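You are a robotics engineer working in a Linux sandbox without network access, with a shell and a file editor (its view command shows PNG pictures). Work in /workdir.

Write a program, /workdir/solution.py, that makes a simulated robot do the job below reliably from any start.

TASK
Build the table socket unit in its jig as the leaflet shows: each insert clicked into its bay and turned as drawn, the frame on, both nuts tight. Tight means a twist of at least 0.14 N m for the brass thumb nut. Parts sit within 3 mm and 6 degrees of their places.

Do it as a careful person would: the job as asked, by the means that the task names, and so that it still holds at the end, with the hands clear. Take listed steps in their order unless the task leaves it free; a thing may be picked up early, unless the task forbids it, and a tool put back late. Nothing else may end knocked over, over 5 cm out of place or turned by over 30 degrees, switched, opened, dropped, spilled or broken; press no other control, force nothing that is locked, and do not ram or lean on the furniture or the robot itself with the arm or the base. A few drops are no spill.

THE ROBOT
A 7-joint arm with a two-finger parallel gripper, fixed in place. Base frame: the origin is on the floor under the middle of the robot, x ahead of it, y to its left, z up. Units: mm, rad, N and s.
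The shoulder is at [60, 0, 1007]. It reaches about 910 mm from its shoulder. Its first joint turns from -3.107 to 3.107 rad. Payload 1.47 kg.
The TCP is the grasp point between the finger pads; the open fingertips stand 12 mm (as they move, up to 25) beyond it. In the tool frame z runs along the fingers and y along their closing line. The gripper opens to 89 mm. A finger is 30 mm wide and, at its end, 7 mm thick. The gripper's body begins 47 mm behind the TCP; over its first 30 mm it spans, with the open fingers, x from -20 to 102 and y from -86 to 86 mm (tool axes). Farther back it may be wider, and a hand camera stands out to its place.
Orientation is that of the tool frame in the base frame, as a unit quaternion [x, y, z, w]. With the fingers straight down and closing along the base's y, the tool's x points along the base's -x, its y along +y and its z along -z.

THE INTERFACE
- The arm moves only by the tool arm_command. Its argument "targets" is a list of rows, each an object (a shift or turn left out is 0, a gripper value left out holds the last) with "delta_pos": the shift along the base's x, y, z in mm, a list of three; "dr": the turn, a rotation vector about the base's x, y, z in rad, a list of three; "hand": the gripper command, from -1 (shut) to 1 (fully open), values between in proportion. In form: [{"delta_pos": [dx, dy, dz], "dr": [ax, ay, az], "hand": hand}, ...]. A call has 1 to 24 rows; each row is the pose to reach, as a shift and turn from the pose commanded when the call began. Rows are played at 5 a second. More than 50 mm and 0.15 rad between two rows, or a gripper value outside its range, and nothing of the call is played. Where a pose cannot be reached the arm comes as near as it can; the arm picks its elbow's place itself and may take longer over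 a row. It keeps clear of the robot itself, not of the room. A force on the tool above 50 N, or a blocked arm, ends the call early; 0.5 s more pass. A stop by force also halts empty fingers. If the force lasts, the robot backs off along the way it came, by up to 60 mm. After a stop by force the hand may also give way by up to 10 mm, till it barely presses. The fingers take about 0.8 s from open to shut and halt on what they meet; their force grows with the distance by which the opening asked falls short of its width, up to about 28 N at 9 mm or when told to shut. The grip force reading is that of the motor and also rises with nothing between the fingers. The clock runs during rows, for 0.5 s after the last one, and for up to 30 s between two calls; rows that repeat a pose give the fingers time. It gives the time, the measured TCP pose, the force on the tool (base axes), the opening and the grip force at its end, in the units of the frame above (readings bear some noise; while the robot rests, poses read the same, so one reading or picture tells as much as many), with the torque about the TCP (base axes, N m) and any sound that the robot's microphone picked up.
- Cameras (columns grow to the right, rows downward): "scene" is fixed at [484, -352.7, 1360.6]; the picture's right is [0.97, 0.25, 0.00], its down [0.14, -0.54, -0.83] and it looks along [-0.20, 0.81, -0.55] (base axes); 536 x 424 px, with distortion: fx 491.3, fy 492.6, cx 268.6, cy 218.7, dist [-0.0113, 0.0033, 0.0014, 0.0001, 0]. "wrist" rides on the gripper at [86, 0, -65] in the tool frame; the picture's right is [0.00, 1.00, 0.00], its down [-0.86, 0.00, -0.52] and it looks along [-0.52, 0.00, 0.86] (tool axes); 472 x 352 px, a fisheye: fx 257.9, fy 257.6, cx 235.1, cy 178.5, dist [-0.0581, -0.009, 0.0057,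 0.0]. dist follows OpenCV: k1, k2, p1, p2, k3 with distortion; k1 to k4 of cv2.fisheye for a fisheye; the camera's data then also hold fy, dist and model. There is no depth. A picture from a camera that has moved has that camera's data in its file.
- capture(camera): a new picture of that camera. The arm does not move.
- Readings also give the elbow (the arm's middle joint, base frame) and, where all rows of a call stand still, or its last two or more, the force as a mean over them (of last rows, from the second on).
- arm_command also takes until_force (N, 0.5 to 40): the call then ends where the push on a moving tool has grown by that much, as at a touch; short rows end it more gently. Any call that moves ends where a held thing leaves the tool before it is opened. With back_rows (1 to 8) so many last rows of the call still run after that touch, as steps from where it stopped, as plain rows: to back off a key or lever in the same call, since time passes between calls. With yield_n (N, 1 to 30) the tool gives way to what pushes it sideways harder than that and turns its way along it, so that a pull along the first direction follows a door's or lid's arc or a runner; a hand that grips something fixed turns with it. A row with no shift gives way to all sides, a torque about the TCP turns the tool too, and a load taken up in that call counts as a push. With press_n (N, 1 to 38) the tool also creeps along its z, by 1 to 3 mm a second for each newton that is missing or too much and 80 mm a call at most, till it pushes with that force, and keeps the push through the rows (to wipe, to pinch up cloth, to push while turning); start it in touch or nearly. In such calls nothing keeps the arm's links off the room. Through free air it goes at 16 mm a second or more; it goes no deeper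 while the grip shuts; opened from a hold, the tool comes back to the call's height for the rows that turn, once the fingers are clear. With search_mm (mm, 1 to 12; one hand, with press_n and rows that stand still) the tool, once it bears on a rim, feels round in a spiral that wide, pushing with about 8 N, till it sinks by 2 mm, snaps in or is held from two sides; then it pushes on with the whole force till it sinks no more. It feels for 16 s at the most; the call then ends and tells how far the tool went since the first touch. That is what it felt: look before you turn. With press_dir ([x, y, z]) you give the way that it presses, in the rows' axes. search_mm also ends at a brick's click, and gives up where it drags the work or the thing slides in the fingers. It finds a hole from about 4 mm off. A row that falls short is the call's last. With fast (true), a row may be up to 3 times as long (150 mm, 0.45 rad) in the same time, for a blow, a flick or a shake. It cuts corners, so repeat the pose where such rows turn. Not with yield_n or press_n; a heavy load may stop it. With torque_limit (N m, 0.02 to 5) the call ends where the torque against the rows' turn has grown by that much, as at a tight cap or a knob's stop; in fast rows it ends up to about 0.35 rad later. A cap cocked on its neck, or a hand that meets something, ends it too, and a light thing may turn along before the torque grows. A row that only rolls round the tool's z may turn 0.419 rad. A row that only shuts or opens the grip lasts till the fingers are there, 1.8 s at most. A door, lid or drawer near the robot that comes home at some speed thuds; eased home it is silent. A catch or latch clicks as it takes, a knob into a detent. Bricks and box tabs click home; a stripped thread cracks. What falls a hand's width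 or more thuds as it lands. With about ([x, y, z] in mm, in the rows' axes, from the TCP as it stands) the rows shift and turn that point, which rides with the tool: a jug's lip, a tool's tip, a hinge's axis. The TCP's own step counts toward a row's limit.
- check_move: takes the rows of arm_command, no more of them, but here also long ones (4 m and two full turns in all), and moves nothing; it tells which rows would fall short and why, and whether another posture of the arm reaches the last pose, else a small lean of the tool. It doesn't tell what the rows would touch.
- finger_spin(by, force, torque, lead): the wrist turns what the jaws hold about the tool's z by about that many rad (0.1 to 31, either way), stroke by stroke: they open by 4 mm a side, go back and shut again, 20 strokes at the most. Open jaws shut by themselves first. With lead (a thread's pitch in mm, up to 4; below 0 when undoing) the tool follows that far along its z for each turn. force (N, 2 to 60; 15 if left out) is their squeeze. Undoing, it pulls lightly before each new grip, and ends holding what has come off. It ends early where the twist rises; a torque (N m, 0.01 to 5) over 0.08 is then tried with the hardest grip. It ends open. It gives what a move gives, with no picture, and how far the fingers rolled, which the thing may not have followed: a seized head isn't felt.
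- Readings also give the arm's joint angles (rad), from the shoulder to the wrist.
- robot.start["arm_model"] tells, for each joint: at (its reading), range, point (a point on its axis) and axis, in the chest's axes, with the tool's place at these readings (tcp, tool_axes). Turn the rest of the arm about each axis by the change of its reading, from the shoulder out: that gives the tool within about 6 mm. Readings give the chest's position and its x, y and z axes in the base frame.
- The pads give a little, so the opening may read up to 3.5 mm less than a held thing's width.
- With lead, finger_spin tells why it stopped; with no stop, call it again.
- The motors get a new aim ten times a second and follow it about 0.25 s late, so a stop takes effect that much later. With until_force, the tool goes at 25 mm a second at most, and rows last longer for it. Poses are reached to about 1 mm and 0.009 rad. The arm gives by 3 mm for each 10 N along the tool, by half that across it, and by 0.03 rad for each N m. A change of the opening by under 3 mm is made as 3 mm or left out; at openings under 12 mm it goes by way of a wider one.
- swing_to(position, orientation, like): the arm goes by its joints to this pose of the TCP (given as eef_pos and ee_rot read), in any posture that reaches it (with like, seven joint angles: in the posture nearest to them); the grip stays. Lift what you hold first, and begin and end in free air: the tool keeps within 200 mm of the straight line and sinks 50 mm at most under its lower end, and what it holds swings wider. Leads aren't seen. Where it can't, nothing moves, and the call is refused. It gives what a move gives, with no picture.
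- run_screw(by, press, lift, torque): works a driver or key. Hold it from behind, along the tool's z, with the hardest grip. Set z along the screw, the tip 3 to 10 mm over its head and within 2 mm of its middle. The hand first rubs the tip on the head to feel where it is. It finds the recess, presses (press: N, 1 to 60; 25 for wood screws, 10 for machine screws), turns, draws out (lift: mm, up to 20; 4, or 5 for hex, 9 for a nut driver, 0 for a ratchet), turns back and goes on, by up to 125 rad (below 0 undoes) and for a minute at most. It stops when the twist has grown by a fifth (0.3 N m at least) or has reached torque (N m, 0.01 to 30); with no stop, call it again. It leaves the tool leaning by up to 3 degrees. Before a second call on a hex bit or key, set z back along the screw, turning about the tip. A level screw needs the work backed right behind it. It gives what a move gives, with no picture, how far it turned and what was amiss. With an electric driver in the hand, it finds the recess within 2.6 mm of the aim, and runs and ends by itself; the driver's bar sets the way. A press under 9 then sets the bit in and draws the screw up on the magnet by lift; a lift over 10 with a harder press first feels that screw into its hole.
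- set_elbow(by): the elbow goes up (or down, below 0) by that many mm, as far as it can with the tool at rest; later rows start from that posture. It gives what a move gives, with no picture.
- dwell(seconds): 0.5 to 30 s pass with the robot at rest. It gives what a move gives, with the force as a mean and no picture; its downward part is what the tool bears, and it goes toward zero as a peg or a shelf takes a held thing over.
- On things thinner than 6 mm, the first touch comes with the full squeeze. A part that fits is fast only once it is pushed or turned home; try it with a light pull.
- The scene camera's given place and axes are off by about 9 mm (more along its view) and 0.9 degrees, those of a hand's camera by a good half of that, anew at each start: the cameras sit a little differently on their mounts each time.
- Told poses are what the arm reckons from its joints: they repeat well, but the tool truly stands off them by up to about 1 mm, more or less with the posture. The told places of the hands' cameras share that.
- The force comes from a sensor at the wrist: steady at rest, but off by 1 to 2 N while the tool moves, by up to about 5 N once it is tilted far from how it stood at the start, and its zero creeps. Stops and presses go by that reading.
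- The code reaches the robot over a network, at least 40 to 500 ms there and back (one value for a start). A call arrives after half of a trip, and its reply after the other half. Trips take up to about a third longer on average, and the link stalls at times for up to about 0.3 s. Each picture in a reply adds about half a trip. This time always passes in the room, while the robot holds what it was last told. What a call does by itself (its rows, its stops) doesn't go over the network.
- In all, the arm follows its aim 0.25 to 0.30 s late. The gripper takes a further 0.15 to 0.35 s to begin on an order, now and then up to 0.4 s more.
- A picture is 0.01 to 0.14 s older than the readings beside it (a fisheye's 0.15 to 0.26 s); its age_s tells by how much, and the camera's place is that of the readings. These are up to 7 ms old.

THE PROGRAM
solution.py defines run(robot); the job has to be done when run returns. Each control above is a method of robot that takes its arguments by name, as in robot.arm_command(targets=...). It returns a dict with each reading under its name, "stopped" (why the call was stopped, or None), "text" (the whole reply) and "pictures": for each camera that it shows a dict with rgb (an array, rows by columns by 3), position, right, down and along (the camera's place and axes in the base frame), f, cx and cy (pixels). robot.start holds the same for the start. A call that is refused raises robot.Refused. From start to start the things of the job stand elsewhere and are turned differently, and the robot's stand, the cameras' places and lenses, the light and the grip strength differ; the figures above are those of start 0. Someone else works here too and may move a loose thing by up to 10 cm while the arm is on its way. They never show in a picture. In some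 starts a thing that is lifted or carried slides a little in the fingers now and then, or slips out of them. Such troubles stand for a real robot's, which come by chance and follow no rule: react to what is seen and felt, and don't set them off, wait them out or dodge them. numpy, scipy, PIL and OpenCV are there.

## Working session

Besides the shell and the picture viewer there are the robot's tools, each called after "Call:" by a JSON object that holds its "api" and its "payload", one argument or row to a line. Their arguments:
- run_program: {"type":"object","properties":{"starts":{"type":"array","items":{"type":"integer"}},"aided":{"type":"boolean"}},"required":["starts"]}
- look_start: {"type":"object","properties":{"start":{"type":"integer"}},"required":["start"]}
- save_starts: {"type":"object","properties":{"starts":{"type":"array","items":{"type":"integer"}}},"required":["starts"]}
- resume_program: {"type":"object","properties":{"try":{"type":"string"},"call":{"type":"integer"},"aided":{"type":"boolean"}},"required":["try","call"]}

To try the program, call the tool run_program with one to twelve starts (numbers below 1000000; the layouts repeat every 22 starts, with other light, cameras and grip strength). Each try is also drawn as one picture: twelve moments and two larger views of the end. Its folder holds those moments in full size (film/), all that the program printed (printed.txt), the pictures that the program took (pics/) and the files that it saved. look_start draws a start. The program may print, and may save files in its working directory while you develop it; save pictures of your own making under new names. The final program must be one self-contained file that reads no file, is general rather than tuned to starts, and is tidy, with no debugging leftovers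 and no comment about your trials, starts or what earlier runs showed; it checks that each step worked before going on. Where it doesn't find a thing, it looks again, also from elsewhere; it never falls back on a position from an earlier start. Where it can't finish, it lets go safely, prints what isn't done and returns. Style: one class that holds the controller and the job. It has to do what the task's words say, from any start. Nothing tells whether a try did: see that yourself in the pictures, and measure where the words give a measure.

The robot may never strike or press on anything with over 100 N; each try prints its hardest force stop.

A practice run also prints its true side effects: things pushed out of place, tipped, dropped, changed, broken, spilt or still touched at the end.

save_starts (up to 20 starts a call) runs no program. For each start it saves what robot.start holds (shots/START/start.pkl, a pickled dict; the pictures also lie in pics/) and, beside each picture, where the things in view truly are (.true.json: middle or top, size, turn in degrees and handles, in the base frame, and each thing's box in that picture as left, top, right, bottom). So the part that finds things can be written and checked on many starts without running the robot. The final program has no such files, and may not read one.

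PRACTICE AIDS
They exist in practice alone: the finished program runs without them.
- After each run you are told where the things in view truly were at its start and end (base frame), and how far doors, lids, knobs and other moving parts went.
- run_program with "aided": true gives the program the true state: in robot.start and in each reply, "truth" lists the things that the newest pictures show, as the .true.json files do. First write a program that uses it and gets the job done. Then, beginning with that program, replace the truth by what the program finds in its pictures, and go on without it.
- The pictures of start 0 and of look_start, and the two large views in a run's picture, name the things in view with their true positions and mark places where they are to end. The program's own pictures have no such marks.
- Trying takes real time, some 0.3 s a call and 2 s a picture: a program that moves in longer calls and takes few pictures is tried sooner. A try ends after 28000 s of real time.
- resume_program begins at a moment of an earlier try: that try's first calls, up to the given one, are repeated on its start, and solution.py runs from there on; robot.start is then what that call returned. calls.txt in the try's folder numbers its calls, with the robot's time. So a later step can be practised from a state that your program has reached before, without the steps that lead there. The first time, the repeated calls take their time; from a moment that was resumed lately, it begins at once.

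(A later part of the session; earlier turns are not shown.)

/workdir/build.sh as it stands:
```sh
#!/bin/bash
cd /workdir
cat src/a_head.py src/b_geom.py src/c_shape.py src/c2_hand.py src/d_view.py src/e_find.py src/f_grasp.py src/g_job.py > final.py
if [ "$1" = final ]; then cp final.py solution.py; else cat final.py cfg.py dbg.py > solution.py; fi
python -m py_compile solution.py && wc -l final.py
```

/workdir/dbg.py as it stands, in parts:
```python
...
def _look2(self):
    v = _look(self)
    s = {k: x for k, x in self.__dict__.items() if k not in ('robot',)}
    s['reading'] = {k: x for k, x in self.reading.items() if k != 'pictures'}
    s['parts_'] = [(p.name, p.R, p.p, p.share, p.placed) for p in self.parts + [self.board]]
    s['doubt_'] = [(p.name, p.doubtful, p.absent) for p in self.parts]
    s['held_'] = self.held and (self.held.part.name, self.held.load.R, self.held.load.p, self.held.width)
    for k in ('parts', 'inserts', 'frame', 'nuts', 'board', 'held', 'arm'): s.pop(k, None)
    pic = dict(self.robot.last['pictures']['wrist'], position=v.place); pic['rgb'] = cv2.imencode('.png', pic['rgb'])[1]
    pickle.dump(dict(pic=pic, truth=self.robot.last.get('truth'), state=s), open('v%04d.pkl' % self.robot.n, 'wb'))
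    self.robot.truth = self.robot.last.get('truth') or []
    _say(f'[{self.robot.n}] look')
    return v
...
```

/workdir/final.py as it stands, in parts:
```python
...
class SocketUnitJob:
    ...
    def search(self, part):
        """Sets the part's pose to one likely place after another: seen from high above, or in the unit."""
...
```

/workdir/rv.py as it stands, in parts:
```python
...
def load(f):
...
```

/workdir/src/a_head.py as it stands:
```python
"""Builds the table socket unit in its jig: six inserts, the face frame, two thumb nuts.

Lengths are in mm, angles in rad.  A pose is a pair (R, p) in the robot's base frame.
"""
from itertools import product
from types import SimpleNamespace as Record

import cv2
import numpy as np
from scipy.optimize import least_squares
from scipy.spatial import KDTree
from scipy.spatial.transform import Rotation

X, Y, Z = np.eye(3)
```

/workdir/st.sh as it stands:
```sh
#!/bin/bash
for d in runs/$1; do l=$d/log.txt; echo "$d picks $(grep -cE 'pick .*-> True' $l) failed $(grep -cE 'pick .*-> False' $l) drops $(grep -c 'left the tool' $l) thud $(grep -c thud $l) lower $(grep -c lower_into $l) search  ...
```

```bash
cd /workdir && ./st.sh '032*' | cut -c6-200; python - <<'EOF'
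import re,pickle,glob,numpy as np
from scipy.spatial.transform import Rotation
for d in sorted(glob.glob('runs/032*')):
    for l in open(d+'/log.txt'):
        m=re.search(r'\[(\d+) t\d+\] check_hold -> False(.*)',l)
        if m:
            o=pickle.load(open(f'{d}/v{int(m[1]):04d}.pkl','rb')); s=o['state']; n,R,p,w=s['held_']; rd=s['reading']
            Rt=Rotation.from_quat(rd['ee_rot']).as_matrix(); c=np.array(rd['eef_pos'])+Rt@p
            T=min([t for t in o['truth'] if n.split()[-1] in t['name']],key=lambda t:np.linalg.norm(t['centre']-c))
            print(d[-3:],m[1],n,'true-assumed',((T['centre']-c)@Rt).round(1),'tilt',T['tilt'],'was',p.round(1),m[2])
EOF
grep -E "left the tool|pick (left|right) .*True|locate (left|right)" runs/032_start210/log.txt | sed -E 's/^ +//; s/ t[0-9]+\]/]/; s/ +/ /g; s/; the commanded.*//' | cut -c1-170 | tail -42
```

```text
032_start128 picks 22 failed 0 drops 6 thud 0 lower 9 search 0 straighten 0 room 0 holdF 0 touch 1.17 -0.21 -0.21 -0.41 -0.21 
032_start200 picks 15 failed 0 drops 1 thud 0 lower 9 search 0 straighten 0 room 0 holdF 0 touch 0.07 -0.10 0.00 0.00 -0.20 
032_start201 picks 18 failed 0 drops 2 thud 0 lower 10 search 0 straighten 0 room 0 holdF 1 touch -0.65 -0.20 0.10 -0.10 0.00 
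032_start202 picks 14 failed 0 drops 2 thud 0 lower 9 search 0 straighten 0 room 0 holdF 0 touch -0.01 -0.10 0.00 -0.20 0.00 
032_start203 picks 20 failed 0 drops 4 thud 0 lower 9 search 0 straighten 0 room 0 holdF 1 touch -0.69 -0.11 -0.21 -0.01 -0.21 
032_start204 picks 19 failed 0 drops 2 thud 0 lower 10 search 0 straighten 0 room 0 holdF 1 touch 0.67 0.19 0.19 0.09 0.09 
032_start205 picks 17 failed 0 drops 2 thud 0 lower 9 search 0 straighten 0 room 0 holdF 0 touch -0.39 2.87 -0.03 0.07 -0.13 -0.23 -0.03 
032_start206 picks 16 failed 1 drops 4 thud 0 lower 9 search 0 straighten 0 room 0 holdF 0 touch 0.00 0.10 0.00 -0.10 -0.20 
032_start207 picks 18 failed 0 drops 2 thud 0 lower 9 search 0 straighten 1 room 0 holdF 0 touch 0.60 -0.21 -0.21 -0.21 -0.31 
032_start208 picks 19 failed 1 drops 0 thud 0 lower 9 search 0 straighten 0 room 0 holdF 0 touch -0.00 1.89 -0.21 -0.11 -0.11 
032_start209 picks 15 failed 0 drops 2 thud 0 lower 9 search 0 straighten 0 room 0 holdF 0 touch -0.26 0.00 -0.20 -0.40 -0.10 
032_start210 picks 31 failed 1 drops 10 thud 0 lower 9 search 0 straighten 0 room 0 holdF 0 touch 0.61 -0.09 0.01 0.01 -0.19 
<74 arm_command> [345.1, 440.0, 816.3] [-0.4, -0.1, 1.8] 30.8 ['stopped in row 2: the held thing left the tool
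<104 arm_command> [242.3, 543.9, 816.7] [-0.1, 0.7, 1.2] 24.8 ['stopped in row 2: the held thing left the tool
<279 arm_command> [289.4, 310.3, 825.1] [0.2, -1.1, 2.2] 30.4 ['stopped in row 19: the held thing left the tool
<378 arm_command> [290.4, 470.3, 854.5] [-0.5, 0.2, 0.3] 0.0 ['stopped in row 13: the held thing left the tool
<441 arm_command> [248.3, 418.9, 853.1] [0.5, 0.0, -0.1] 0.0 ['stopped in row 9: the held thing left the tool
[523] locate left -> None left [ 193.7 -193.5 7. ] z[-0. 0. 1.] y[-0.88 -0.48 -0. ] s0.94 T[ 193.7 -194.2 6.7]t0
[531] pick left fit(193.7 -193.5 29.2|-59.9 0.0)o38 -> True at(194.1 -193.1 29.9|-60.1 -0.1) F[0.5, 0.3, 0.7] w21.6
<533 arm_command> [201.4, 557.8, 847.7] [0.6, 0.5, 0.4] 0.0 ['stopped in row 9: the held thing left the tool
[552] locate left -> None left [-103.4 -90.2 7. ] z[ 0. -0. -1.] y[-0.46 -0.89 -0. ] s0.92 T[-103.4 -91.3 6.7]t180
[559] pick left tip(-113.5 -96.0 29.8|30.1 55.0)o38 -> True at(-113.2 -96.2 30.1|30.2 55.1) F[0.7, -1.0, 2.4] w21.6
[582] locate left -> None left [-115.9 -121.5 11. ] z[-0.96 -0.27 -0. ] y[-0.27 0.96 0. ] s0.61 T[-116.8 -121.7 10.7]t90
[590] pick left tip(-129.5 -125.4 29.8|15.8 55.0)o38 -> True at(-130.0 -125.2 29.7|15.8 55.3) F[0.8, -0.5, 2.8] w22.0
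<591 arm_command> [111.9, 481.8, 823.9] [-0.1, 0.5, -0.5] 0.0 ['stopped in row 22: the held thing left the tool
[607] locate left -> None left [-144.6 -184. 7. ] z[-0. -0. -1.] y[-0.89 0.46 0. ] s0.89 T[-144.3 -184.7 6.7]t180
[615] pick left tip(-136.3 -175.8 29.8|-134.9 55.0)o38 -> True at(-137.2 -176.4 29.9|-134.8 54.6) F[0.4, -0.2, 0.5] w21.2
[639] locate left -> None left [-122.8 -162. 11. ] z[ 0.68 0.73 -0. ] y[ 0.73 -0.68 -0. ] s0.67 T[-123.1 -162. 10.7]t90
[646] pick left tip(-115.9 -154.5 29.8|-132.7 55.0)o38 -> True at(-115.2 -155.0 29.9|-133.9 54.9) F[0.3, -0.6, 0.3] w21.2
[670] locate left -> None left [ -99.8 -140. 7. ] z[-0. 0. 1.] y[0.76 0.65 0. ] s0.90 T[ -99.8 -140.1 6.7]t0
[677] pick left fit(-99.8 -140.0 29.2|-89.9 0.0)o38 -> True at(-99.7 -140.2 29.3|-89.9 -0.0) F[0.0, 0.3, 0.2] w22.0
<679 arm_command> [201.2, 558.5, 846.1] [0.5, 0.3, -0.2] 0.0 ['stopped in row 14: the held thing left the tool
[696] locate left -> None left [-113. -55.4 7. ] z[-0. -0. 1.] y[-0.95 0.3 0. ] s0.75 T[-113.4 -56. 6.7]t0
[704] pick left fit(-113.0 -55.4 29.2|90.1 0.0)o28 -> True at(-113.0 -55.3 29.6|90.2 0.0) F[0.2, 0.1, -0.2] w21.2
[727] locate right -> None right [222.6 91.6 7. ] z[ 0. -0. 1.] y[-0.94 -0.33 -0. ] s0.93 T[222.4 90.7 6.7]t0
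[734] pick right fit(222.6 91.6 29.2|75.1 0.0)o38 -> True at(223.4 91.6 28.7|74.6 0.1) F[-0.3, 1.0, -0.5] w21.6
<735 arm_command> [414.5, 403.1, 837.7] [0.4, 0.6, -0.8] 0.0 ['stopped in row 10: the held thing left the tool
[753] locate right -> None right [149.9 52.2 7. ] z[ 0. -0. -1.] y[-0.01 -1. -0. ] s0.89 T[149.6 51.8 6.7]t180
[761] pick right tip(152.3 54.7 32.2|45.1 -35.0)o38 -> True at(152.3 55.1 32.7|45.0 -35.2) F[0.1, 0.6, 0.2] w22.0
[785] locate right -> None right [263.1 -66. 7. ] z[-0. 0. 1.] y[0.87 0.48 0. ] s0.90 T[262.8 -65.5 6.7]t0
[794] pick right fit(263.1 -66.0 29.2|-134.9 0.0)o38 -> True at(263.0 -66.3 29.0|-135.2 0.0) F[0.3, 0.8, -0.3] w21.6
<795 arm_command> [385.5, 298.1, 830.6] [0.1, 0.8, -0.7] 0.0 ['stopped in row 14: the held thing left the tool
[813] locate right -> None right [204.3 -68.9 11. ] z[-0.99 0.1 0. ] y[0.1 0.99 0. ] s0.70 T[204.1 -69.1 10.7]t90
[832] locate right -> None right [204.3 -69. 11. ] z[-0.99 0.1 -0. ] y[0.1 0.99 0. ] s0.63 T[204.1 -69.1 10.7]t90
[839] pick right tip(200.3 -68.6 32.2|174.0 -35.0)o38 -> True at(199.8 -68.4 32.4|174.5 -34.9) F[0.7, 0.5, 1.6] w21.6
[864] locate right -> None right [220.6 -60.4 7. ] z[0. 0. 1.] y[ 0.97 -0.23 -0. ] s0.93 T[219.7 -60.6 6.7]t0
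[871] pick right fit(220.6 -60.4 29.2|-134.9 0.0)o38 -> True at(220.0 -60.6 29.1|-135.4 -0.3) F[-0.5, 1.0, -0.2] w21.2Traceback (most recent call last):
  File "<stdin>", line 7, in <module>
AttributeError: Can't get attribute 'Refused' on <module '__main__' from '<stdin>'>
```

```bash
cd /workdir && sed -i "s/if k not in ('robot',)}/if k not in ('robot', 'troubles')}/" dbg.py && python - <<'EOF'
import re,pickle,glob,numpy as np
class Refused(Exception): pass
from scipy.spatial.transform import Rotation
for d in sorted(glob.glob('runs/032*')):
    for l in open(d+'/log.txt'):
        m=re.search(r'\[(\d+) t\d+\] check_hold -> False(.*)',l)
        if m:
            o=pickle.load(open(f'{d}/v{int(m[1]):04d}.pkl','rb')); s=o['state']; n,R,p,w=s['held_']; rd=s['reading']
            Rt=Rotation.from_quat(rd['ee_rot']).as_matrix(); c=np.array(rd['eef_pos'])+Rt@p
            T=min([t for t in o['truth'] if n.split()[-1] in t['name']],key=lambda t:np.linalg.norm(t['centre']-c))
            print(d[-3:],m[1],n,'true-assumed',((T['centre']-c)@Rt).round(1),'tilt',T['tilt'],'was',p.round(1),m[2])
EOF
for r in 205 208 204 201; do echo == $r; grep -E "check_hold|lower_into|\] touch|pick face|locate face|seat_frame" runs/032_start$r/log.txt | sed -E 's/^ +//; s/ t[0-9]+\]/]/; s/ +/ /g' | cut -c1-170 | awk -v r=$r '/locate face/{on=1} on' | head -$([ $r = 201 ] && echo 14 || echo 12); done
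```

```text
201 460 left thumb nut true-assumed [-0.4  0.3  2.7] tilt 2 was [ 0.  -0.  22.3]   load [-0.    0.   24.88]
203 412 face frame true-assumed [ 0.3 -1.   6.6] tilt 2 was [-17.    0.   18.5]   load [-16.56   0.    24.22]
204 425 face frame true-assumed [-0.6  0.3 -2. ] tilt 5 was [-16.6   0.   18.2]   load [-16.57   0.    18.18]
== 205
[399] locate face -> None face [ -36.3 -144.6 5.9] z[0. 0. 1.] y[ 0.42 0.91 -0. ] s0.96 T[ -36. -145.1 5.8]t0
[406] pick face fit(-51.7 -137.4 23.9|154.9 0.0)o74 -> True at(-50.3 -138.0 24.5|154.8 0.0) F[0.3, -0.7, -1.0] w58.0
[409] check_hold -> True load [-16.89 -0. 18.55]
[429] lower_into (-16.9 0.0 86.6|-180.0 0.0) 24.00 5.00 -> 21.48 at(-15.5 -0.3 65.1|-179.8 0.0) F[0.2, -0.4, -2.2] w58.0
[438] touch -97 51.00 0.00 10.00 -> 2.87 
[445] touch 97 51.00 0.00 10.00 -> -0.03 
[448] seat_frame face -> False 
[463] locate face -> None face [ 0.3 -0.3 44.3] z[ 0. -0. 1.] y[ 0. -1. -0.] s0.72 T[ 0.4 -0.2 44.8]t0
[470] touch -97 51.00 0.00 10.00 -> 0.07 
[477] touch 97 51.00 0.00 10.00 -> -0.13 
[480] seat_frame face -> True 
[495] check_hold -> True load [ 0.12 -0. 22.06]
== 208
[425] locate face -> None face [ 48.4 -157.8 5.9] z[0. 0. 1.] y[ 0.28 0.96 -0. ] s0.86 T[ 48.6 -157.9 6.1]t0
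[432] pick face fit(32.1 -153.1 23.8|164.0 0.0)o74 -> True at(33.5 -152.9 23.7|163.7 0.1) F[0.0, -0.7, 0.6] w58.0
[435] check_hold -> True load [-16.78 -0. 17.61]
[441] lower_into (-16.8 0.0 85.6|-180.0 -0.1) 24.00 5.00 -> 22.90 at(-17.2 -0.3 62.7|179.9 0.1) F[0.3, -1.1, 1.6] w58.0
[448] touch -97 51.00 0.78 10.00 -> 1.89 
[454] touch 97 51.00 0.78 10.00 -> -0.21 
[457] seat_frame face -> True 
[471] check_hold -> True load [ 0.26 -0. 22.1 ]
[477] lower_into (-113.0 -0.3 91.1|90.0 0.0) 7.20 6.00 -> 6.31 at(-111.9 -0.8 84.8|89.9 -0.0) F[1.4, -2.9, 1.8] w22.0
[488] touch -113.00 65.00 1.45 4.00 -> -0.11 
[523] check_hold -> True load [ 0.08 -0. 22.74]
[529] lower_into (113.0 -0.1 91.7|90.0 0.0) 7.20 6.00 -> 6.25 at(112.7 0.3 85.5|90.0 -0.1) F[-0.5, -0.7, 3.5] w21.6
== 204
[401] locate face -> None face [ 104.6 -146.2 5.9] z[-0. 0. 1.] y[ 0.38 -0.93 0. ] s0.93 T[ 105.2 -145.7 6.2]t0
[408] pick face fit(120.3 -139.7 24.0|22.3 0.0)o74 -> True at(119.4 -139.0 24.3|22.1 0.0) F[0.8, 0.7, -0.3] w58.1
[412] check_hold -> True load [-16.57 0. 18.18]
[422] lower_into (-16.6 0.0 86.2|-180.0 -0.0) 24.00 5.00 -> 14.79 at(-17.1 -0.0 71.4|-180.0 0.0) F[0.5, 0.6, 2.1] w58.1
[425] check_hold -> False load [-16.57 0. 18.18]
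[425] seat_frame face -> False 
[436] locate face -> None face [ -0.1 -119.1 6.3] z[0. 0. 1.] y[-0.01 1. -0. ] s0.93 T[ -0. -119. 6.2]t0
[443] pick face fit(-17.1 -119.2 24.3|-179.6 0.0)o74 -> True at(-17.4 -119.4 24.5|-179.7 -0.0) F[-0.7, 0.0, 2.3] w58.1
[446] check_hold -> True load [-17.33 0. 18.24]
[452] lower_into (-17.4 -0.0 86.2|-180.0 -0.2) 24.00 5.00 -> 22.88 at(-17.0 0.1 63.3|-179.9 -0.0) F[0.2, 0.5, 0.8] w58.1
[459] touch -97 51.00 0.79 10.00 -> 0.19 
[465] touch 97 51.00 0.79 10.00 -> 0.19 
== 201
[383] locate face -> None face [ -8.5 -153.7 6.1] z[0. 0. 1.] y[-0.53 -0.85 0. ] s0.79 T[ -8. -153.9 5.9]t0
[390] pick face fit(-22.9 -144.7 24.1|147.9 0.0)o74 -> True at(-21.8 -145.1 24.3|147.9 0.0) F[-0.1, 0.3, 0.4] w57.9
[393] check_hold -> True load [-16.06 0. 18.12]
[399] lower_into (-16.1 -0.0 86.1|-180.0 -0.0) 24.00 5.00 -> 23.21 at(-16.7 0.6 62.9|-180.0 0.1) F[0.0, -0.2, 0.4] w57.9
[406] touch -97 51.00 0.79 10.00 -> -0.20 
[413] touch 97 51.00 0.79 10.00 -> 0.10 
[416] seat_frame face -> True 
[448] check_hold -> True load [ 0.01 -0. 22.29]
[456] lower_into (-113.0 -0.0 91.3|90.0 0.0) 7.20 6.00 -> 3.99 at(-112.5 0.1 87.3|90.2 -0.1) F[-0.4, -1.8, 4.0] w21.1
[460] check_hold -> False load [-0. 0. 24.88]
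[481] check_hold -> True load [ 0.04 -0. 22.25]
[487] lower_into (-113.0 0.1 91.3|90.0 -0.4) 7.20 6.00 -> 6.45 at(-112.4 0.4 84.8|90.1 -0.3) F[0.7, 0.0, 0.1] w21.1
[497] touch -113.00 65.00 1.35 4.00 -> -0.10 
[514] check_hold -> True load [ 0.01 0. 22.18]
```

```bash
cd /workdir && ./build.sh
```

```text
1664 final.py
```

Call:
{"api": "run_program", "payload": {
  "starts": [211,212,213,214,215,216,217,218,219,220,221,210],
  "aided": true
}}

```text
start 211: the program ran to its end; ended at 1552 s after 608 calls; force stops 0; side effects: none; picture: runs/033_start211/film.png
truly, at the start (base frame, mm): face frame middle [158.0, 412.0, 746.0], turned 160.0 degrees; white mains insert middle [53.0, 585.0, 756.0], turned -120.0 degrees; black charging insert middle [395.0, 279.0, 751.0], turned 142.0 degrees; blue network insert middle [26.0, 666.0, 751.0], turned -111.0 degrees; yellow video insert middle [171.0, 654.0, 751.0], turned 89.0 degrees; green audio insert middle [187.0, 764.0, 751.0], turned -21.0 degrees; red mains insert middle [468.0, 126.0, 756.0], turned -49.0 degrees; brass thumb nut middle [297.0, 593.0, 747.0], turned 41.0 degrees; brass thumb nut middle [337.0, 319.0, 747.0], turned -84.0 degrees; socket housing middle [293.0, 491.0, 773.0], turned -45.0 degrees; leaflet middle [478.0, 602.0, 873.0], turned -48.0 degrees; nut board middle [488.0, 339.0, 747.0], turned -45.0 degrees
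truly, at the end (base frame, mm): face frame middle [293.0, 492.0, 785.0], turned 135.0 degrees; white mains insert middle [242.0, 542.0, 775.0], turned -45.0 degrees; black charging insert middle [267.0, 517.0, 775.0], turned -45.0 degrees; blue network insert middle [284.0, 500.0, 775.0], turned -45.0 degrees; yellow video insert middle [302.0, 482.0, 775.0], turned -45.0 degrees; green audio insert middle [319.0, 465.0, 775.0], turned -45.0 degrees; red mains insert middle [344.0, 440.0, 775.0], turned 135.0 degrees; brass thumb nut middle [372.0, 412.0, 798.0], turned -153.0 degrees; brass thumb nut middle [214.0, 570.0, 798.0], turned 176.0 degrees; socket housing middle [293.0, 491.0, 773.0], turned -45.0 degrees; nut board middle [488.0, 339.0, 747.0], turned -45.0 degrees; leaflet middle [478.0, 602.0, 873.0], turned -48.0 degrees
red mains insert: fitted
white mains insert: fitted
blue network insert: fitted
black charging insert: fitted
green audio insert: slipped from the fingers
green audio insert: fitted
yellow video insert: slipped from the fingers
yellow video insert: not in its place, taking it anew
yellow video insert: fitted
face frame: fitted
left thumb nut: fitted
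right thumb nut: fitted
The socket unit is built.
clock 1552.1 calls 608 cpu 69

start 212: the program ran to its end; ended at 1242 s after 514 calls; force stops 0; side effects: none; picture: runs/033_start212/film.png
truly, at the start (base frame, mm): face frame middle [294.0, 512.0, 746.0], turned -48.0 degrees; white mains insert middle [203.0, 693.0, 756.0], turned -17.0 degrees; black charging insert middle [495.0, 283.0, 751.0], turned 92.0 degrees; blue network insert middle [140.0, 522.0, 751.0], turned -54.0 degrees; yellow video insert middle [230.0, 440.0, 751.0], turned 72.0 degrees; green audio insert middle [137.0, 608.0, 751.0], turned 71.0 degrees; red mains insert middle [403.0, 296.0, 756.0], turned 176.0 degrees; brass thumb nut middle [569.0, 494.0, 747.0], turned 113.0 degrees; brass thumb nut middle [616.0, 245.0, 747.0], turned -119.0 degrees; socket housing middle [400.0, 527.0, 773.0], turned -45.0 degrees
truly, at the end (base frame, mm): face frame middle [400.0, 527.0, 785.0], turned -45.0 degrees; white mains insert middle [348.0, 578.0, 775.0], turned -45.0 degrees; black charging insert middle [373.0, 553.0, 775.0], turned -45.0 degrees; blue network insert middle [391.0, 535.0, 775.0], turned -45.0 degrees; yellow video insert middle [408.0, 518.0, 775.0], turned -45.0 degrees; green audio insert middle [425.0, 501.0, 775.0], turned -45.0 degrees; red mains insert middle [450.0, 475.0, 775.0], turned -45.0 degrees; brass thumb nut middle [478.0, 447.0, 798.0], turned -175.0 degrees; brass thumb nut middle [320.0, 606.0, 798.0], turned -21.0 degrees; socket housing middle [399.0, 527.0, 773.0], turned -45.0 degrees; nut board middle [594.0, 375.0, 747.0], turned -45.0 degrees; leaflet middle [435.0, 755.0, 873.0], turned -35.0 degrees
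red mains insert: fitted
white mains insert: fitted
blue network insert: fitted
black charging insert: fitted
green audio insert: fitted
yellow video insert: fitted
face frame: fitted
left thumb nut: fitted
right thumb nut: fitted
The socket unit is built.
clock 1242.2 calls 514 cpu 58

start 213: the program ran to its end; ended at 1306 s after 520 calls; force stops 0; side effects: none; picture: runs/033_start213/film.png
truly, at the start (base frame, mm): face frame middle [343.0, 357.0, 746.0], turned -54.0 degrees; white mains insert middle [430.0, 552.0, 756.0], turned 82.0 degrees; black charging insert middle [513.0, 254.0, 751.0], turned 7.0 degrees; blue network insert middle [167.0, 550.0, 751.0], turned -12.0 degrees; yellow video insert middle [257.0, 622.0, 751.0], turned 135.0 degrees; green audio insert middle [291.0, 714.0, 751.0], turned 4.0 degrees; red mains insert middle [428.0, 164.0, 756.0], turned -54.0 degrees; brass thumb nut middle [645.0, 420.0, 747.0], turned 26.0 degrees; brass thumb nut middle [531.0, 465.0, 747.0], turned 135.0 degrees; socket housing middle [400.0, 456.0, 773.0], turned -45.0 degrees
truly, at the end (base frame, mm): face frame middle [400.0, 456.0, 785.0], turned 135.0 degrees; white mains insert middle [348.0, 508.0, 775.0], turned 135.0 degrees; black charging insert middle [373.0, 482.0, 775.0], turned -45.0 degrees; blue network insert middle [391.0, 465.0, 775.0], turned -45.0 degrees; yellow video insert middle [408.0, 448.0, 775.0], turned -45.0 degrees; green audio insert middle [425.0, 430.0, 775.0], turned -45.0 degrees; red mains insert middle [450.0, 405.0, 775.0], turned 135.0 degrees; brass thumb nut middle [478.0, 377.0, 798.0], turned -139.0 degrees; brass thumb nut middle [320.0, 536.0, 798.0], turned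 64.0 degrees; socket housing middle [399.0, 456.0, 773.0], turned -45.0 degrees; nut board middle [594.0, 304.0, 747.0], turned -45.0 degrees; leaflet middle [541.0, 674.0, 873.0], turned -43.0 degrees
red mains insert: fitted
white mains insert: fitted
blue network insert: fitted
black charging insert: fitted
green audio insert: fitted
yellow video insert: fitted
face frame: fitted
left thumb nut: fitted
right thumb nut: fitted
The socket unit is built.
clock 1306.3 calls 520 cpu 56

start 214: the program ran to its end; ended at 1605 s after 592 calls; force stops 0; side effects: none; picture: runs/033_start214/film.png
truly, at the start (base frame, mm): face frame middle [242.0, 385.0, 746.0], turned -46.0 degrees; white mains insert middle [-76.0, 615.0, 756.0], turned -107.0 degrees; black charging insert middle [343.0, 209.0, 751.0], turned 2.0 degrees; blue network insert middle [71.0, 621.0, 751.0], turned 61.0 degrees; yellow video insert middle [54.0, 709.0, 751.0], turned 155.0 degrees; green audio insert middle [1.0, 583.0, 751.0], turned -80.0 degrees; red mains insert middle [236.0, 253.0, 756.0], turned 16.0 degrees; brass thumb nut middle [444.0, 379.0, 749.0], turned 152.0 degrees; brass thumb nut middle [397.0, 498.0, 747.0], turned -32.0 degrees; socket housing middle [293.0, 491.0, 773.0], turned -45.0 degrees
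truly, at the end (base frame, mm): face frame middle [294.0, 491.0, 785.0], turned -45.0 degrees; white mains insert middle [242.0, 542.0, 775.0], turned -45.0 degrees; black charging insert middle [267.0, 517.0, 775.0], turned -45.0 degrees; blue network insert middle [285.0, 500.0, 775.0], turned -45.0 degrees; yellow video insert middle [302.0, 482.0, 775.0], turned -45.0 degrees; green audio insert middle [319.0, 465.0, 775.0], turned -45.0 degrees; red mains insert middle [345.0, 440.0, 775.0], turned -45.0 degrees; brass thumb nut middle [373.0, 412.0, 798.0], turned 51.0 degrees; brass thumb nut middle [214.0, 570.0, 798.0], turned -33.0 degrees; socket housing middle [293.0, 491.0, 773.0], turned -45.0 degrees; nut board middle [452.0, 339.0, 747.0], turned -22.0 degrees; leaflet middle [406.0, 737.0, 873.0], turned -43.0 degrees
red mains insert: fitted
white mains insert: fitted
blue network insert: fitted
black charging insert: fitted
green audio insert: fitted
yellow video insert: fitted
face frame: fitted
left thumb nut: fitted
right thumb nut: fitted
The socket unit is built.
clock 1604.6 calls 592 cpu 112

start 215: the program ran to its end; ended at 1490 s after 583 calls; force stops 0; side effects: none; picture: runs/033_start215/film.png
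truly, at the start (base frame, mm): face frame middle [339.0, 286.0, 746.0], turned -41.0 degrees; white mains insert middle [163.0, 462.0, 756.0], turned -42.0 degrees; black charging insert middle [698.0, 365.0, 751.0], turned 21.0 degrees; blue network insert middle [454.0, 466.0, 751.0], turned 129.0 degrees; yellow video insert middle [277.0, 226.0, 751.0], turned 86.0 degrees; green audio insert middle [379.0, 529.0, 751.0], turned -97.0 degrees; red mains insert middle [517.0, 393.0, 756.0], turned 113.0 degrees; brass thumb nut middle [551.0, 89.0, 747.0], turned -15.0 degrees; brass thumb nut middle [562.0, 178.0, 747.0], turned 112.0 degrees; socket housing middle [400.0, 385.0, 773.0], turned -45.0 degrees; leaflet middle [525.0, 606.0, 873.0], turned -42.0 degrees
truly, at the end (base frame, mm): face frame middle [399.0, 386.0, 785.0], turned 135.0 degrees; white mains insert middle [348.0, 436.0, 775.0], turned 135.0 degrees; black charging insert middle [373.0, 411.0, 775.0], turned -45.0 degrees; blue network insert middle [391.0, 394.0, 775.0], turned -45.0 degrees; yellow video insert middle [408.0, 376.0, 775.0], turned -45.0 degrees; green audio insert middle [425.0, 359.0, 775.0], turned -45.0 degrees; red mains insert middle [451.0, 334.0, 775.0], turned -45.0 degrees; brass thumb nut middle [478.0, 306.0, 798.0], turned 20.0 degrees; brass thumb nut middle [320.0, 464.0, 798.0], turned 176.0 degrees; socket housing middle [399.0, 385.0, 773.0], turned -45.0 degrees; nut board middle [594.0, 233.0, 747.0], turned -45.0 degrees; leaflet middle [525.0, 606.0, 873.0], turned -42.0 degrees
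red mains insert: fitted
white mains insert: slipped from the fingers
white mains insert: not in its place, taking it anew
white mains insert: fitted
blue network insert: fitted
black charging insert: fitted
green audio insert: slipped from the fingers
green audio insert: fitted
yellow video insert: fitted
face frame: fitted
left thumb nut: fitted
right thumb nut: slipped from the fingers
right thumb nut: not in its place, taking it anew
right thumb nut: fitted
The socket unit is built.
clock 1489.7 calls 583 cpu 80

start 216: the program ran to its end; ended at 1481 s after 553 calls; force stops 0; side effects: none; picture: runs/033_start216/film.png
truly, at the start (base frame, mm): face frame middle [292.0, 345.0, 746.0], turned -68.0 degrees; white mains insert middle [278.0, 636.0, 756.0], turned -14.0 degrees; black charging insert middle [637.0, 191.0, 751.0], turned 105.0 degrees; blue network insert middle [123.0, 616.0, 751.0], turned -143.0 degrees; yellow video insert middle [378.0, 642.0, 751.0], turned 116.0 degrees; green audio insert middle [455.0, 577.0, 751.0], turned 152.0 degrees; red mains insert middle [611.0, 113.0, 756.0], turned -13.0 degrees; brass thumb nut middle [660.0, 400.0, 747.0], turned 54.0 degrees; brass thumb nut middle [530.0, 222.0, 747.0], turned 82.0 degrees; socket housing middle [400.0, 456.0, 773.0], turned -45.0 degrees; nut board middle [594.0, 304.0, 747.0], turned -45.0 degrees; leaflet middle [540.0, 698.0, 873.0], turned -43.0 degrees
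truly, at the end (base frame, mm): face frame middle [399.0, 456.0, 785.0], turned -45.0 degrees; white mains insert middle [348.0, 507.0, 775.0], turned -45.0 degrees; black charging insert middle [373.0, 482.0, 775.0], turned -45.0 degrees; blue network insert middle [390.0, 465.0, 775.0], turned -45.0 degrees; yellow video insert middle [408.0, 447.0, 775.0], turned -45.0 degrees; green audio insert middle [425.0, 430.0, 775.0], turned -45.0 degrees; red mains insert middle [450.0, 405.0, 775.0], turned 135.0 degrees; brass thumb nut middle [478.0, 377.0, 798.0], turned 26.0 degrees; brass thumb nut middle [320.0, 535.0, 798.0], turned 69.0 degrees; socket housing middle [399.0, 456.0, 773.0], turned -45.0 degrees; nut board middle [594.0, 304.0, 747.0], turned -45.0 degrees; leaflet middle [540.0, 698.0, 873.0], turned -43.0 degrees
red mains insert: fitted
white mains insert: fitted
blue network insert: fitted
black charging insert: fitted
green audio insert: fitted
yellow video insert: fitted
face frame: fitted
left thumb nut: fitted
right thumb nut: fitted
The socket unit is built.
clock 1481.2 calls 553 cpu 68

start 217: the program ran to its end; ended at 1519 s after 639 calls; force stops 0; side effects: none; picture: runs/033_start217/film.png
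truly, at the start (base frame, mm): face frame middle [585.0, 64.0, 746.0], turned -93.0 degrees; white mains insert middle [712.0, 348.0, 756.0], turned 73.0 degrees; black charging insert middle [515.0, 31.0, 751.0], turned 9.0 degrees; blue network insert middle [512.0, 232.0, 751.0], turned -12.0 degrees; yellow video insert middle [801.0, 342.0, 751.0], turned 0.0 degrees; green audio insert middle [624.0, 304.0, 751.0], turned -110.0 degrees; red mains insert middle [576.0, -127.0, 756.0], turned -163.0 degrees; brass thumb nut middle [658.0, -154.0, 747.0], turned 18.0 degrees; brass thumb nut middle [550.0, -210.0, 747.0], turned 171.0 degrees; socket housing middle [705.0, 90.0, 773.0], turned -90.0 degrees
truly, at the end (base frame, mm): face frame middle [705.0, 90.0, 785.0], turned 90.0 degrees; white mains insert middle [705.0, 163.0, 775.0], turned 89.0 degrees; black charging insert middle [705.0, 127.0, 775.0], turned -90.0 degrees; blue network insert middle [705.0, 103.0, 775.0], turned -90.0 degrees; yellow video insert middle [705.0, 78.0, 775.0], turned -90.0 degrees; green audio insert middle [705.0, 54.0, 775.0], turned -90.0 degrees; red mains insert middle [705.0, 18.0, 775.0], turned -90.0 degrees; brass thumb nut middle [705.0, 203.0, 798.0], turned -23.0 degrees; brass thumb nut middle [705.0, -21.0, 798.0], turned -98.0 degrees; socket housing middle [705.0, 91.0, 773.0], turned -90.0 degrees; nut board middle [735.0, -155.0, 747.0], turned -90.0 degrees; leaflet middle [954.0, 29.0, 873.0], turned -82.0 degrees
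red mains insert: fitted
white mains insert: fitted
blue network insert: fitted
black charging insert: fitted
green audio insert: fitted
yellow video insert: slipped from the fingers
yellow video insert: not in its place, taking it anew
yellow video insert: fitted
face frame: not in its place, taking it anew
face frame: slipped from the fingers
face frame: not in its place, taking it anew
face frame: fitted
left thumb nut: fitted
right thumb nut: fitted
The socket unit is built.
clock 1518.9 calls 639 cpu 86

start 218: the program ran to its end; ended at 1242 s after 502 calls; force stops 0; side effects: none; picture: runs/033_start218/film.png
truly, at the start (base frame, mm): face frame middle [255.0, 376.0, 746.0], turned -44.0 degrees; white mains insert middle [122.0, 640.0, 756.0], turned 56.0 degrees; black charging insert middle [511.0, 483.0, 751.0], turned -4.0 degrees; blue network insert middle [460.0, 530.0, 751.0], turned -10.0 degrees; yellow video insert middle [184.0, 682.0, 751.0], turned 37.0 degrees; green audio insert middle [142.0, 561.0, 751.0], turned 4.0 degrees; red mains insert middle [439.0, 324.0, 756.0], turned 84.0 degrees; brass thumb nut middle [356.0, 398.0, 747.0], turned 77.0 degrees; brass thumb nut middle [385.0, 239.0, 747.0], turned -62.0 degrees; socket housing middle [364.0, 491.0, 773.0], turned -45.0 degrees; nut board middle [559.0, 339.0, 747.0], turned -45.0 degrees
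truly, at the end (base frame, mm): face frame middle [363.0, 491.0, 785.0], turned -45.0 degrees; white mains insert middle [313.0, 542.0, 775.0], turned 135.0 degrees; black charging insert middle [338.0, 517.0, 775.0], turned -45.0 degrees; blue network insert middle [355.0, 500.0, 775.0], turned -45.0 degrees; yellow video insert middle [373.0, 482.0, 775.0], turned -45.0 degrees; green audio insert middle [390.0, 465.0, 775.0], turned -45.0 degrees; red mains insert middle [415.0, 440.0, 775.0], turned 135.0 degrees; brass thumb nut middle [443.0, 412.0, 798.0], turned 47.0 degrees; brass thumb nut middle [285.0, 570.0, 798.0], turned -88.0 degrees; socket housing middle [364.0, 491.0, 773.0], turned -45.0 degrees; nut board middle [559.0, 339.0, 747.0], turned -45.0 degrees; leaflet middle [478.0, 739.0, 873.0], turned -48.0 degrees
red mains insert: fitted
white mains insert: fitted
blue network insert: fitted
black charging insert: fitted
green audio insert: fitted
yellow video insert: fitted
face frame: fitted
left thumb nut: fitted
right thumb nut: fitted
The socket unit is built.
clock 1242.1 calls 502 cpu 57

start 219: the program ran to its end; ended at 1299 s after 487 calls; force stops 0; side effects: none; picture: runs/033_start219/film.png
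truly, at the start (base frame, mm): face frame middle [278.0, 360.0, 746.0], turned 125.0 degrees; white mains insert middle [47.0, 577.0, 756.0], turned 16.0 degrees; black charging insert middle [434.0, 152.0, 751.0], turned 76.0 degrees; blue network insert middle [350.0, 415.0, 751.0], turned -139.0 degrees; yellow video insert middle [197.0, 755.0, 751.0], turned -133.0 degrees; green audio insert middle [113.0, 467.0, 751.0], turned 159.0 degrees; red mains insert middle [671.0, 359.0, 756.0], turned -159.0 degrees; brass thumb nut middle [636.0, 134.0, 747.0], turned -110.0 degrees; brass thumb nut middle [473.0, 581.0, 747.0], turned -7.0 degrees; leaking brown cell middle [760.0, 53.0, 762.0], turned -45.0 degrees; nut board middle [594.0, 304.0, 747.0], turned -45.0 degrees; cell rest middle [760.0, 53.0, 750.0], turned -45.0 degrees
truly, at the end (base frame, mm): face frame middle [400.0, 456.0, 785.0], turned 135.0 degrees; white mains insert middle [349.0, 507.0, 775.0], turned 135.0 degrees; black charging insert middle [374.0, 482.0, 775.0], turned -45.0 degrees; blue network insert middle [391.0, 464.0, 775.0], turned -45.0 degrees; yellow video insert middle [408.0, 447.0, 775.0], turned -45.0 degrees; green audio insert middle [426.0, 430.0, 775.0], turned -45.0 degrees; red mains insert middle [451.0, 404.0, 775.0], turned -45.0 degrees; brass thumb nut middle [321.0, 535.0, 798.0], turned 160.0 degrees; brass thumb nut middle [479.0, 376.0, 798.0], turned -23.0 degrees; socket housing middle [400.0, 456.0, 773.0], turned -45.0 degrees; nut board middle [594.0, 304.0, 747.0], turned -45.0 degrees; leaflet middle [531.0, 713.0, 873.0], turned -47.0 degrees
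red mains insert: fitted
white mains insert: fitted
blue network insert: fitted
black charging insert: fitted
green audio insert: fitted
yellow video insert: fitted
face frame: fitted
left thumb nut: fitted
right thumb nut: fitted
The socket unit is built.
clock 1298.8 calls 487 cpu 54

start 220: the program ran to its end; ended at 1205 s after 453 calls; force stops 0; side effects: none; picture: runs/033_start220/film.png
truly, at the start (base frame, mm): face frame middle [317.0, 392.0, 746.0], turned -51.0 degrees; white mains insert middle [381.0, 590.0, 756.0], turned -27.0 degrees; black charging insert middle [433.0, 212.0, 751.0], turned 129.0 degrees; blue network insert middle [145.0, 591.0, 751.0], turned 77.0 degrees; yellow video insert middle [107.0, 484.0, 751.0], turned 145.0 degrees; green audio insert middle [243.0, 669.0, 751.0], turned -10.0 degrees; red mains insert middle [618.0, 213.0, 756.0], turned 65.0 degrees; brass thumb nut middle [473.0, 504.0, 747.0], turned 134.0 degrees; brass thumb nut middle [511.0, 310.0, 747.0], turned -140.0 degrees; socket housing middle [364.0, 491.0, 773.0], turned -45.0 degrees; nut board middle [559.0, 339.0, 747.0], turned -45.0 degrees; leaflet middle [573.0, 639.0, 873.0], turned -44.0 degrees
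truly, at the end (base frame, mm): face frame middle [364.0, 491.0, 785.0], turned 135.0 degrees; white mains insert middle [313.0, 542.0, 775.0], turned -45.0 degrees; black charging insert middle [338.0, 517.0, 775.0], turned -45.0 degrees; blue network insert middle [356.0, 499.0, 775.0], turned -45.0 degrees; yellow video insert middle [373.0, 482.0, 775.0], turned -45.0 degrees; green audio insert middle [390.0, 465.0, 775.0], turned -45.0 degrees; red mains insert middle [415.0, 439.0, 775.0], turned -45.0 degrees; brass thumb nut middle [443.0, 412.0, 798.0], turned 138.0 degrees; brass thumb nut middle [285.0, 570.0, 798.0], turned -151.0 degrees; socket housing middle [364.0, 491.0, 773.0], turned -45.0 degrees; nut board middle [559.0, 339.0, 747.0], turned -45.0 degrees; leaflet middle [573.0, 639.0, 873.0], turned -44.0 degrees
red mains insert: fitted
white mains insert: fitted
blue network insert: fitted
black charging insert: fitted
green audio insert: fitted
yellow video insert: fitted
face frame: fitted
left thumb nut: fitted
right thumb nut: fitted
The socket unit is built.
clock 1205.0 calls 453 cpu 50

start 221: the program ran to its end; ended at 1278 s after 488 calls; force stops 0; side effects: none; picture: runs/033_start221/film.png
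truly, at the start (base frame, mm): face frame middle [347.0, 188.0, 746.0], turned 130.0 degrees; white mains insert middle [386.0, 283.0, 756.0], turned -121.0 degrees; black charging insert middle [581.0, 126.0, 751.0], turned 44.0 degrees; blue network insert middle [343.0, 638.0, 751.0], turned 74.0 degrees; yellow video insert middle [392.0, 551.0, 751.0], turned -33.0 degrees; green audio insert middle [536.0, 389.0, 751.0], turned -140.0 degrees; red mains insert middle [620.0, 306.0, 756.0], turned -110.0 degrees; brass thumb nut middle [510.0, 24.0, 747.0], turned 3.0 degrees; brass thumb nut middle [705.0, 236.0, 747.0], turned 135.0 degrees
truly, at the end (base frame, mm): face frame middle [471.0, 314.0, 785.0], turned 135.0 degrees; white mains insert middle [419.0, 366.0, 775.0], turned -45.0 degrees; black charging insert middle [444.0, 340.0, 775.0], turned -45.0 degrees; blue network insert middle [461.0, 323.0, 775.0], turned -45.0 degrees; yellow video insert middle [479.0, 306.0, 775.0], turned -45.0 degrees; green audio insert middle [496.0, 288.0, 775.0], turned -45.0 degrees; red mains insert middle [521.0, 263.0, 775.0], turned -45.0 degrees; brass thumb nut middle [391.0, 394.0, 798.0], turned 36.0 degrees; brass thumb nut middle [549.0, 235.0, 798.0], turned -89.0 degrees; socket housing middle [470.0, 314.0, 773.0], turned -45.0 degrees; nut board middle [665.0, 163.0, 747.0], turned -45.0 degrees; leaflet middle [738.0, 398.0, 873.0], turned -43.0 degrees
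red mains insert: fitted
white mains insert: fitted
blue network insert: fitted
black charging insert: fitted
green audio insert: fitted
yellow video insert: fitted
face frame: fitted
left thumb nut: fitted
right thumb nut: fitted
The socket unit is built.
clock 1277.5 calls 488 cpu 61

start 210: the program ran to its end; ended at 1743 s after 652 calls; force stops 0; side effects: none; picture: runs/033_start210/film.png
truly, at the start (base frame, mm): face frame middle [83.0, 435.0, 746.0], turned 134.0 degrees; white mains insert middle [307.0, 619.0, 756.0], turned 171.0 degrees; black charging insert middle [614.0, 259.0, 751.0], turned 7.0 degrees; blue network insert middle [197.0, 713.0, 751.0], turned -67.0 degrees; yellow video insert middle [113.0, 587.0, 751.0], turned -78.0 degrees; green audio insert middle [230.0, 433.0, 751.0], turned 23.0 degrees; red mains insert middle [265.0, 364.0, 756.0], turned 175.0 degrees; brass thumb nut middle [293.0, 217.0, 747.0], turned -68.0 degrees; brass thumb nut middle [515.0, 398.0, 747.0], turned -41.0 degrees; socket housing middle [293.0, 491.0, 773.0], turned -45.0 degrees
truly, at the end (base frame, mm): face frame middle [293.0, 492.0, 785.0], turned 135.0 degrees; white mains insert middle [242.0, 543.0, 775.0], turned -45.0 degrees; black charging insert middle [267.0, 517.0, 775.0], turned -45.0 degrees; blue network insert middle [284.0, 500.0, 775.0], turned -45.0 degrees; yellow video insert middle [302.0, 483.0, 775.0], turned -45.0 degrees; green audio insert middle [319.0, 465.0, 775.0], turned -45.0 degrees; red mains insert middle [344.0, 440.0, 775.0], turned 135.0 degrees; brass thumb nut middle [214.0, 571.0, 798.0], turned -94.0 degrees; brass thumb nut middle [372.0, 412.0, 798.0],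 turned 80.0 degrees; socket housing middle [293.0, 491.0, 773.0], turned -45.0 degrees; nut board middle [488.0, 339.0, 747.0], turned -45.0 degrees; leaflet middle [465.0, 687.0, 873.0], turned -46.0 degrees
red mains insert: fitted
white mains insert: fitted
blue network insert: fitted
black charging insert: fitted
green audio insert: slipped from the fingers
green audio insert: slipped from the fingers
green audio insert: fitted
yellow video insert: slipped from the fingers
yellow video insert: fitted
face frame: not in its place, taking it anew
face frame: fitted
left thumb nut: fitted
right thumb nut: fitted
The socket unit is built.
clock 1742.7 calls 652 cpu 83
```

```bash
cd /workdir && ./build.sh final && cmp final.py solution.py && md5sum solution.py && awk 'length>120' solution.py | wc -l; grep -cE "open\(|pickle|truth|TEST|DROP" solution.py; grep -n "^class \|^def run" solution.py
```

```text
1664 final.py
8d61893eff45272b5a5411066f7c15bf  solution.py
0
0
783:class SocketUnitJob:
1663:def run(robot):
```

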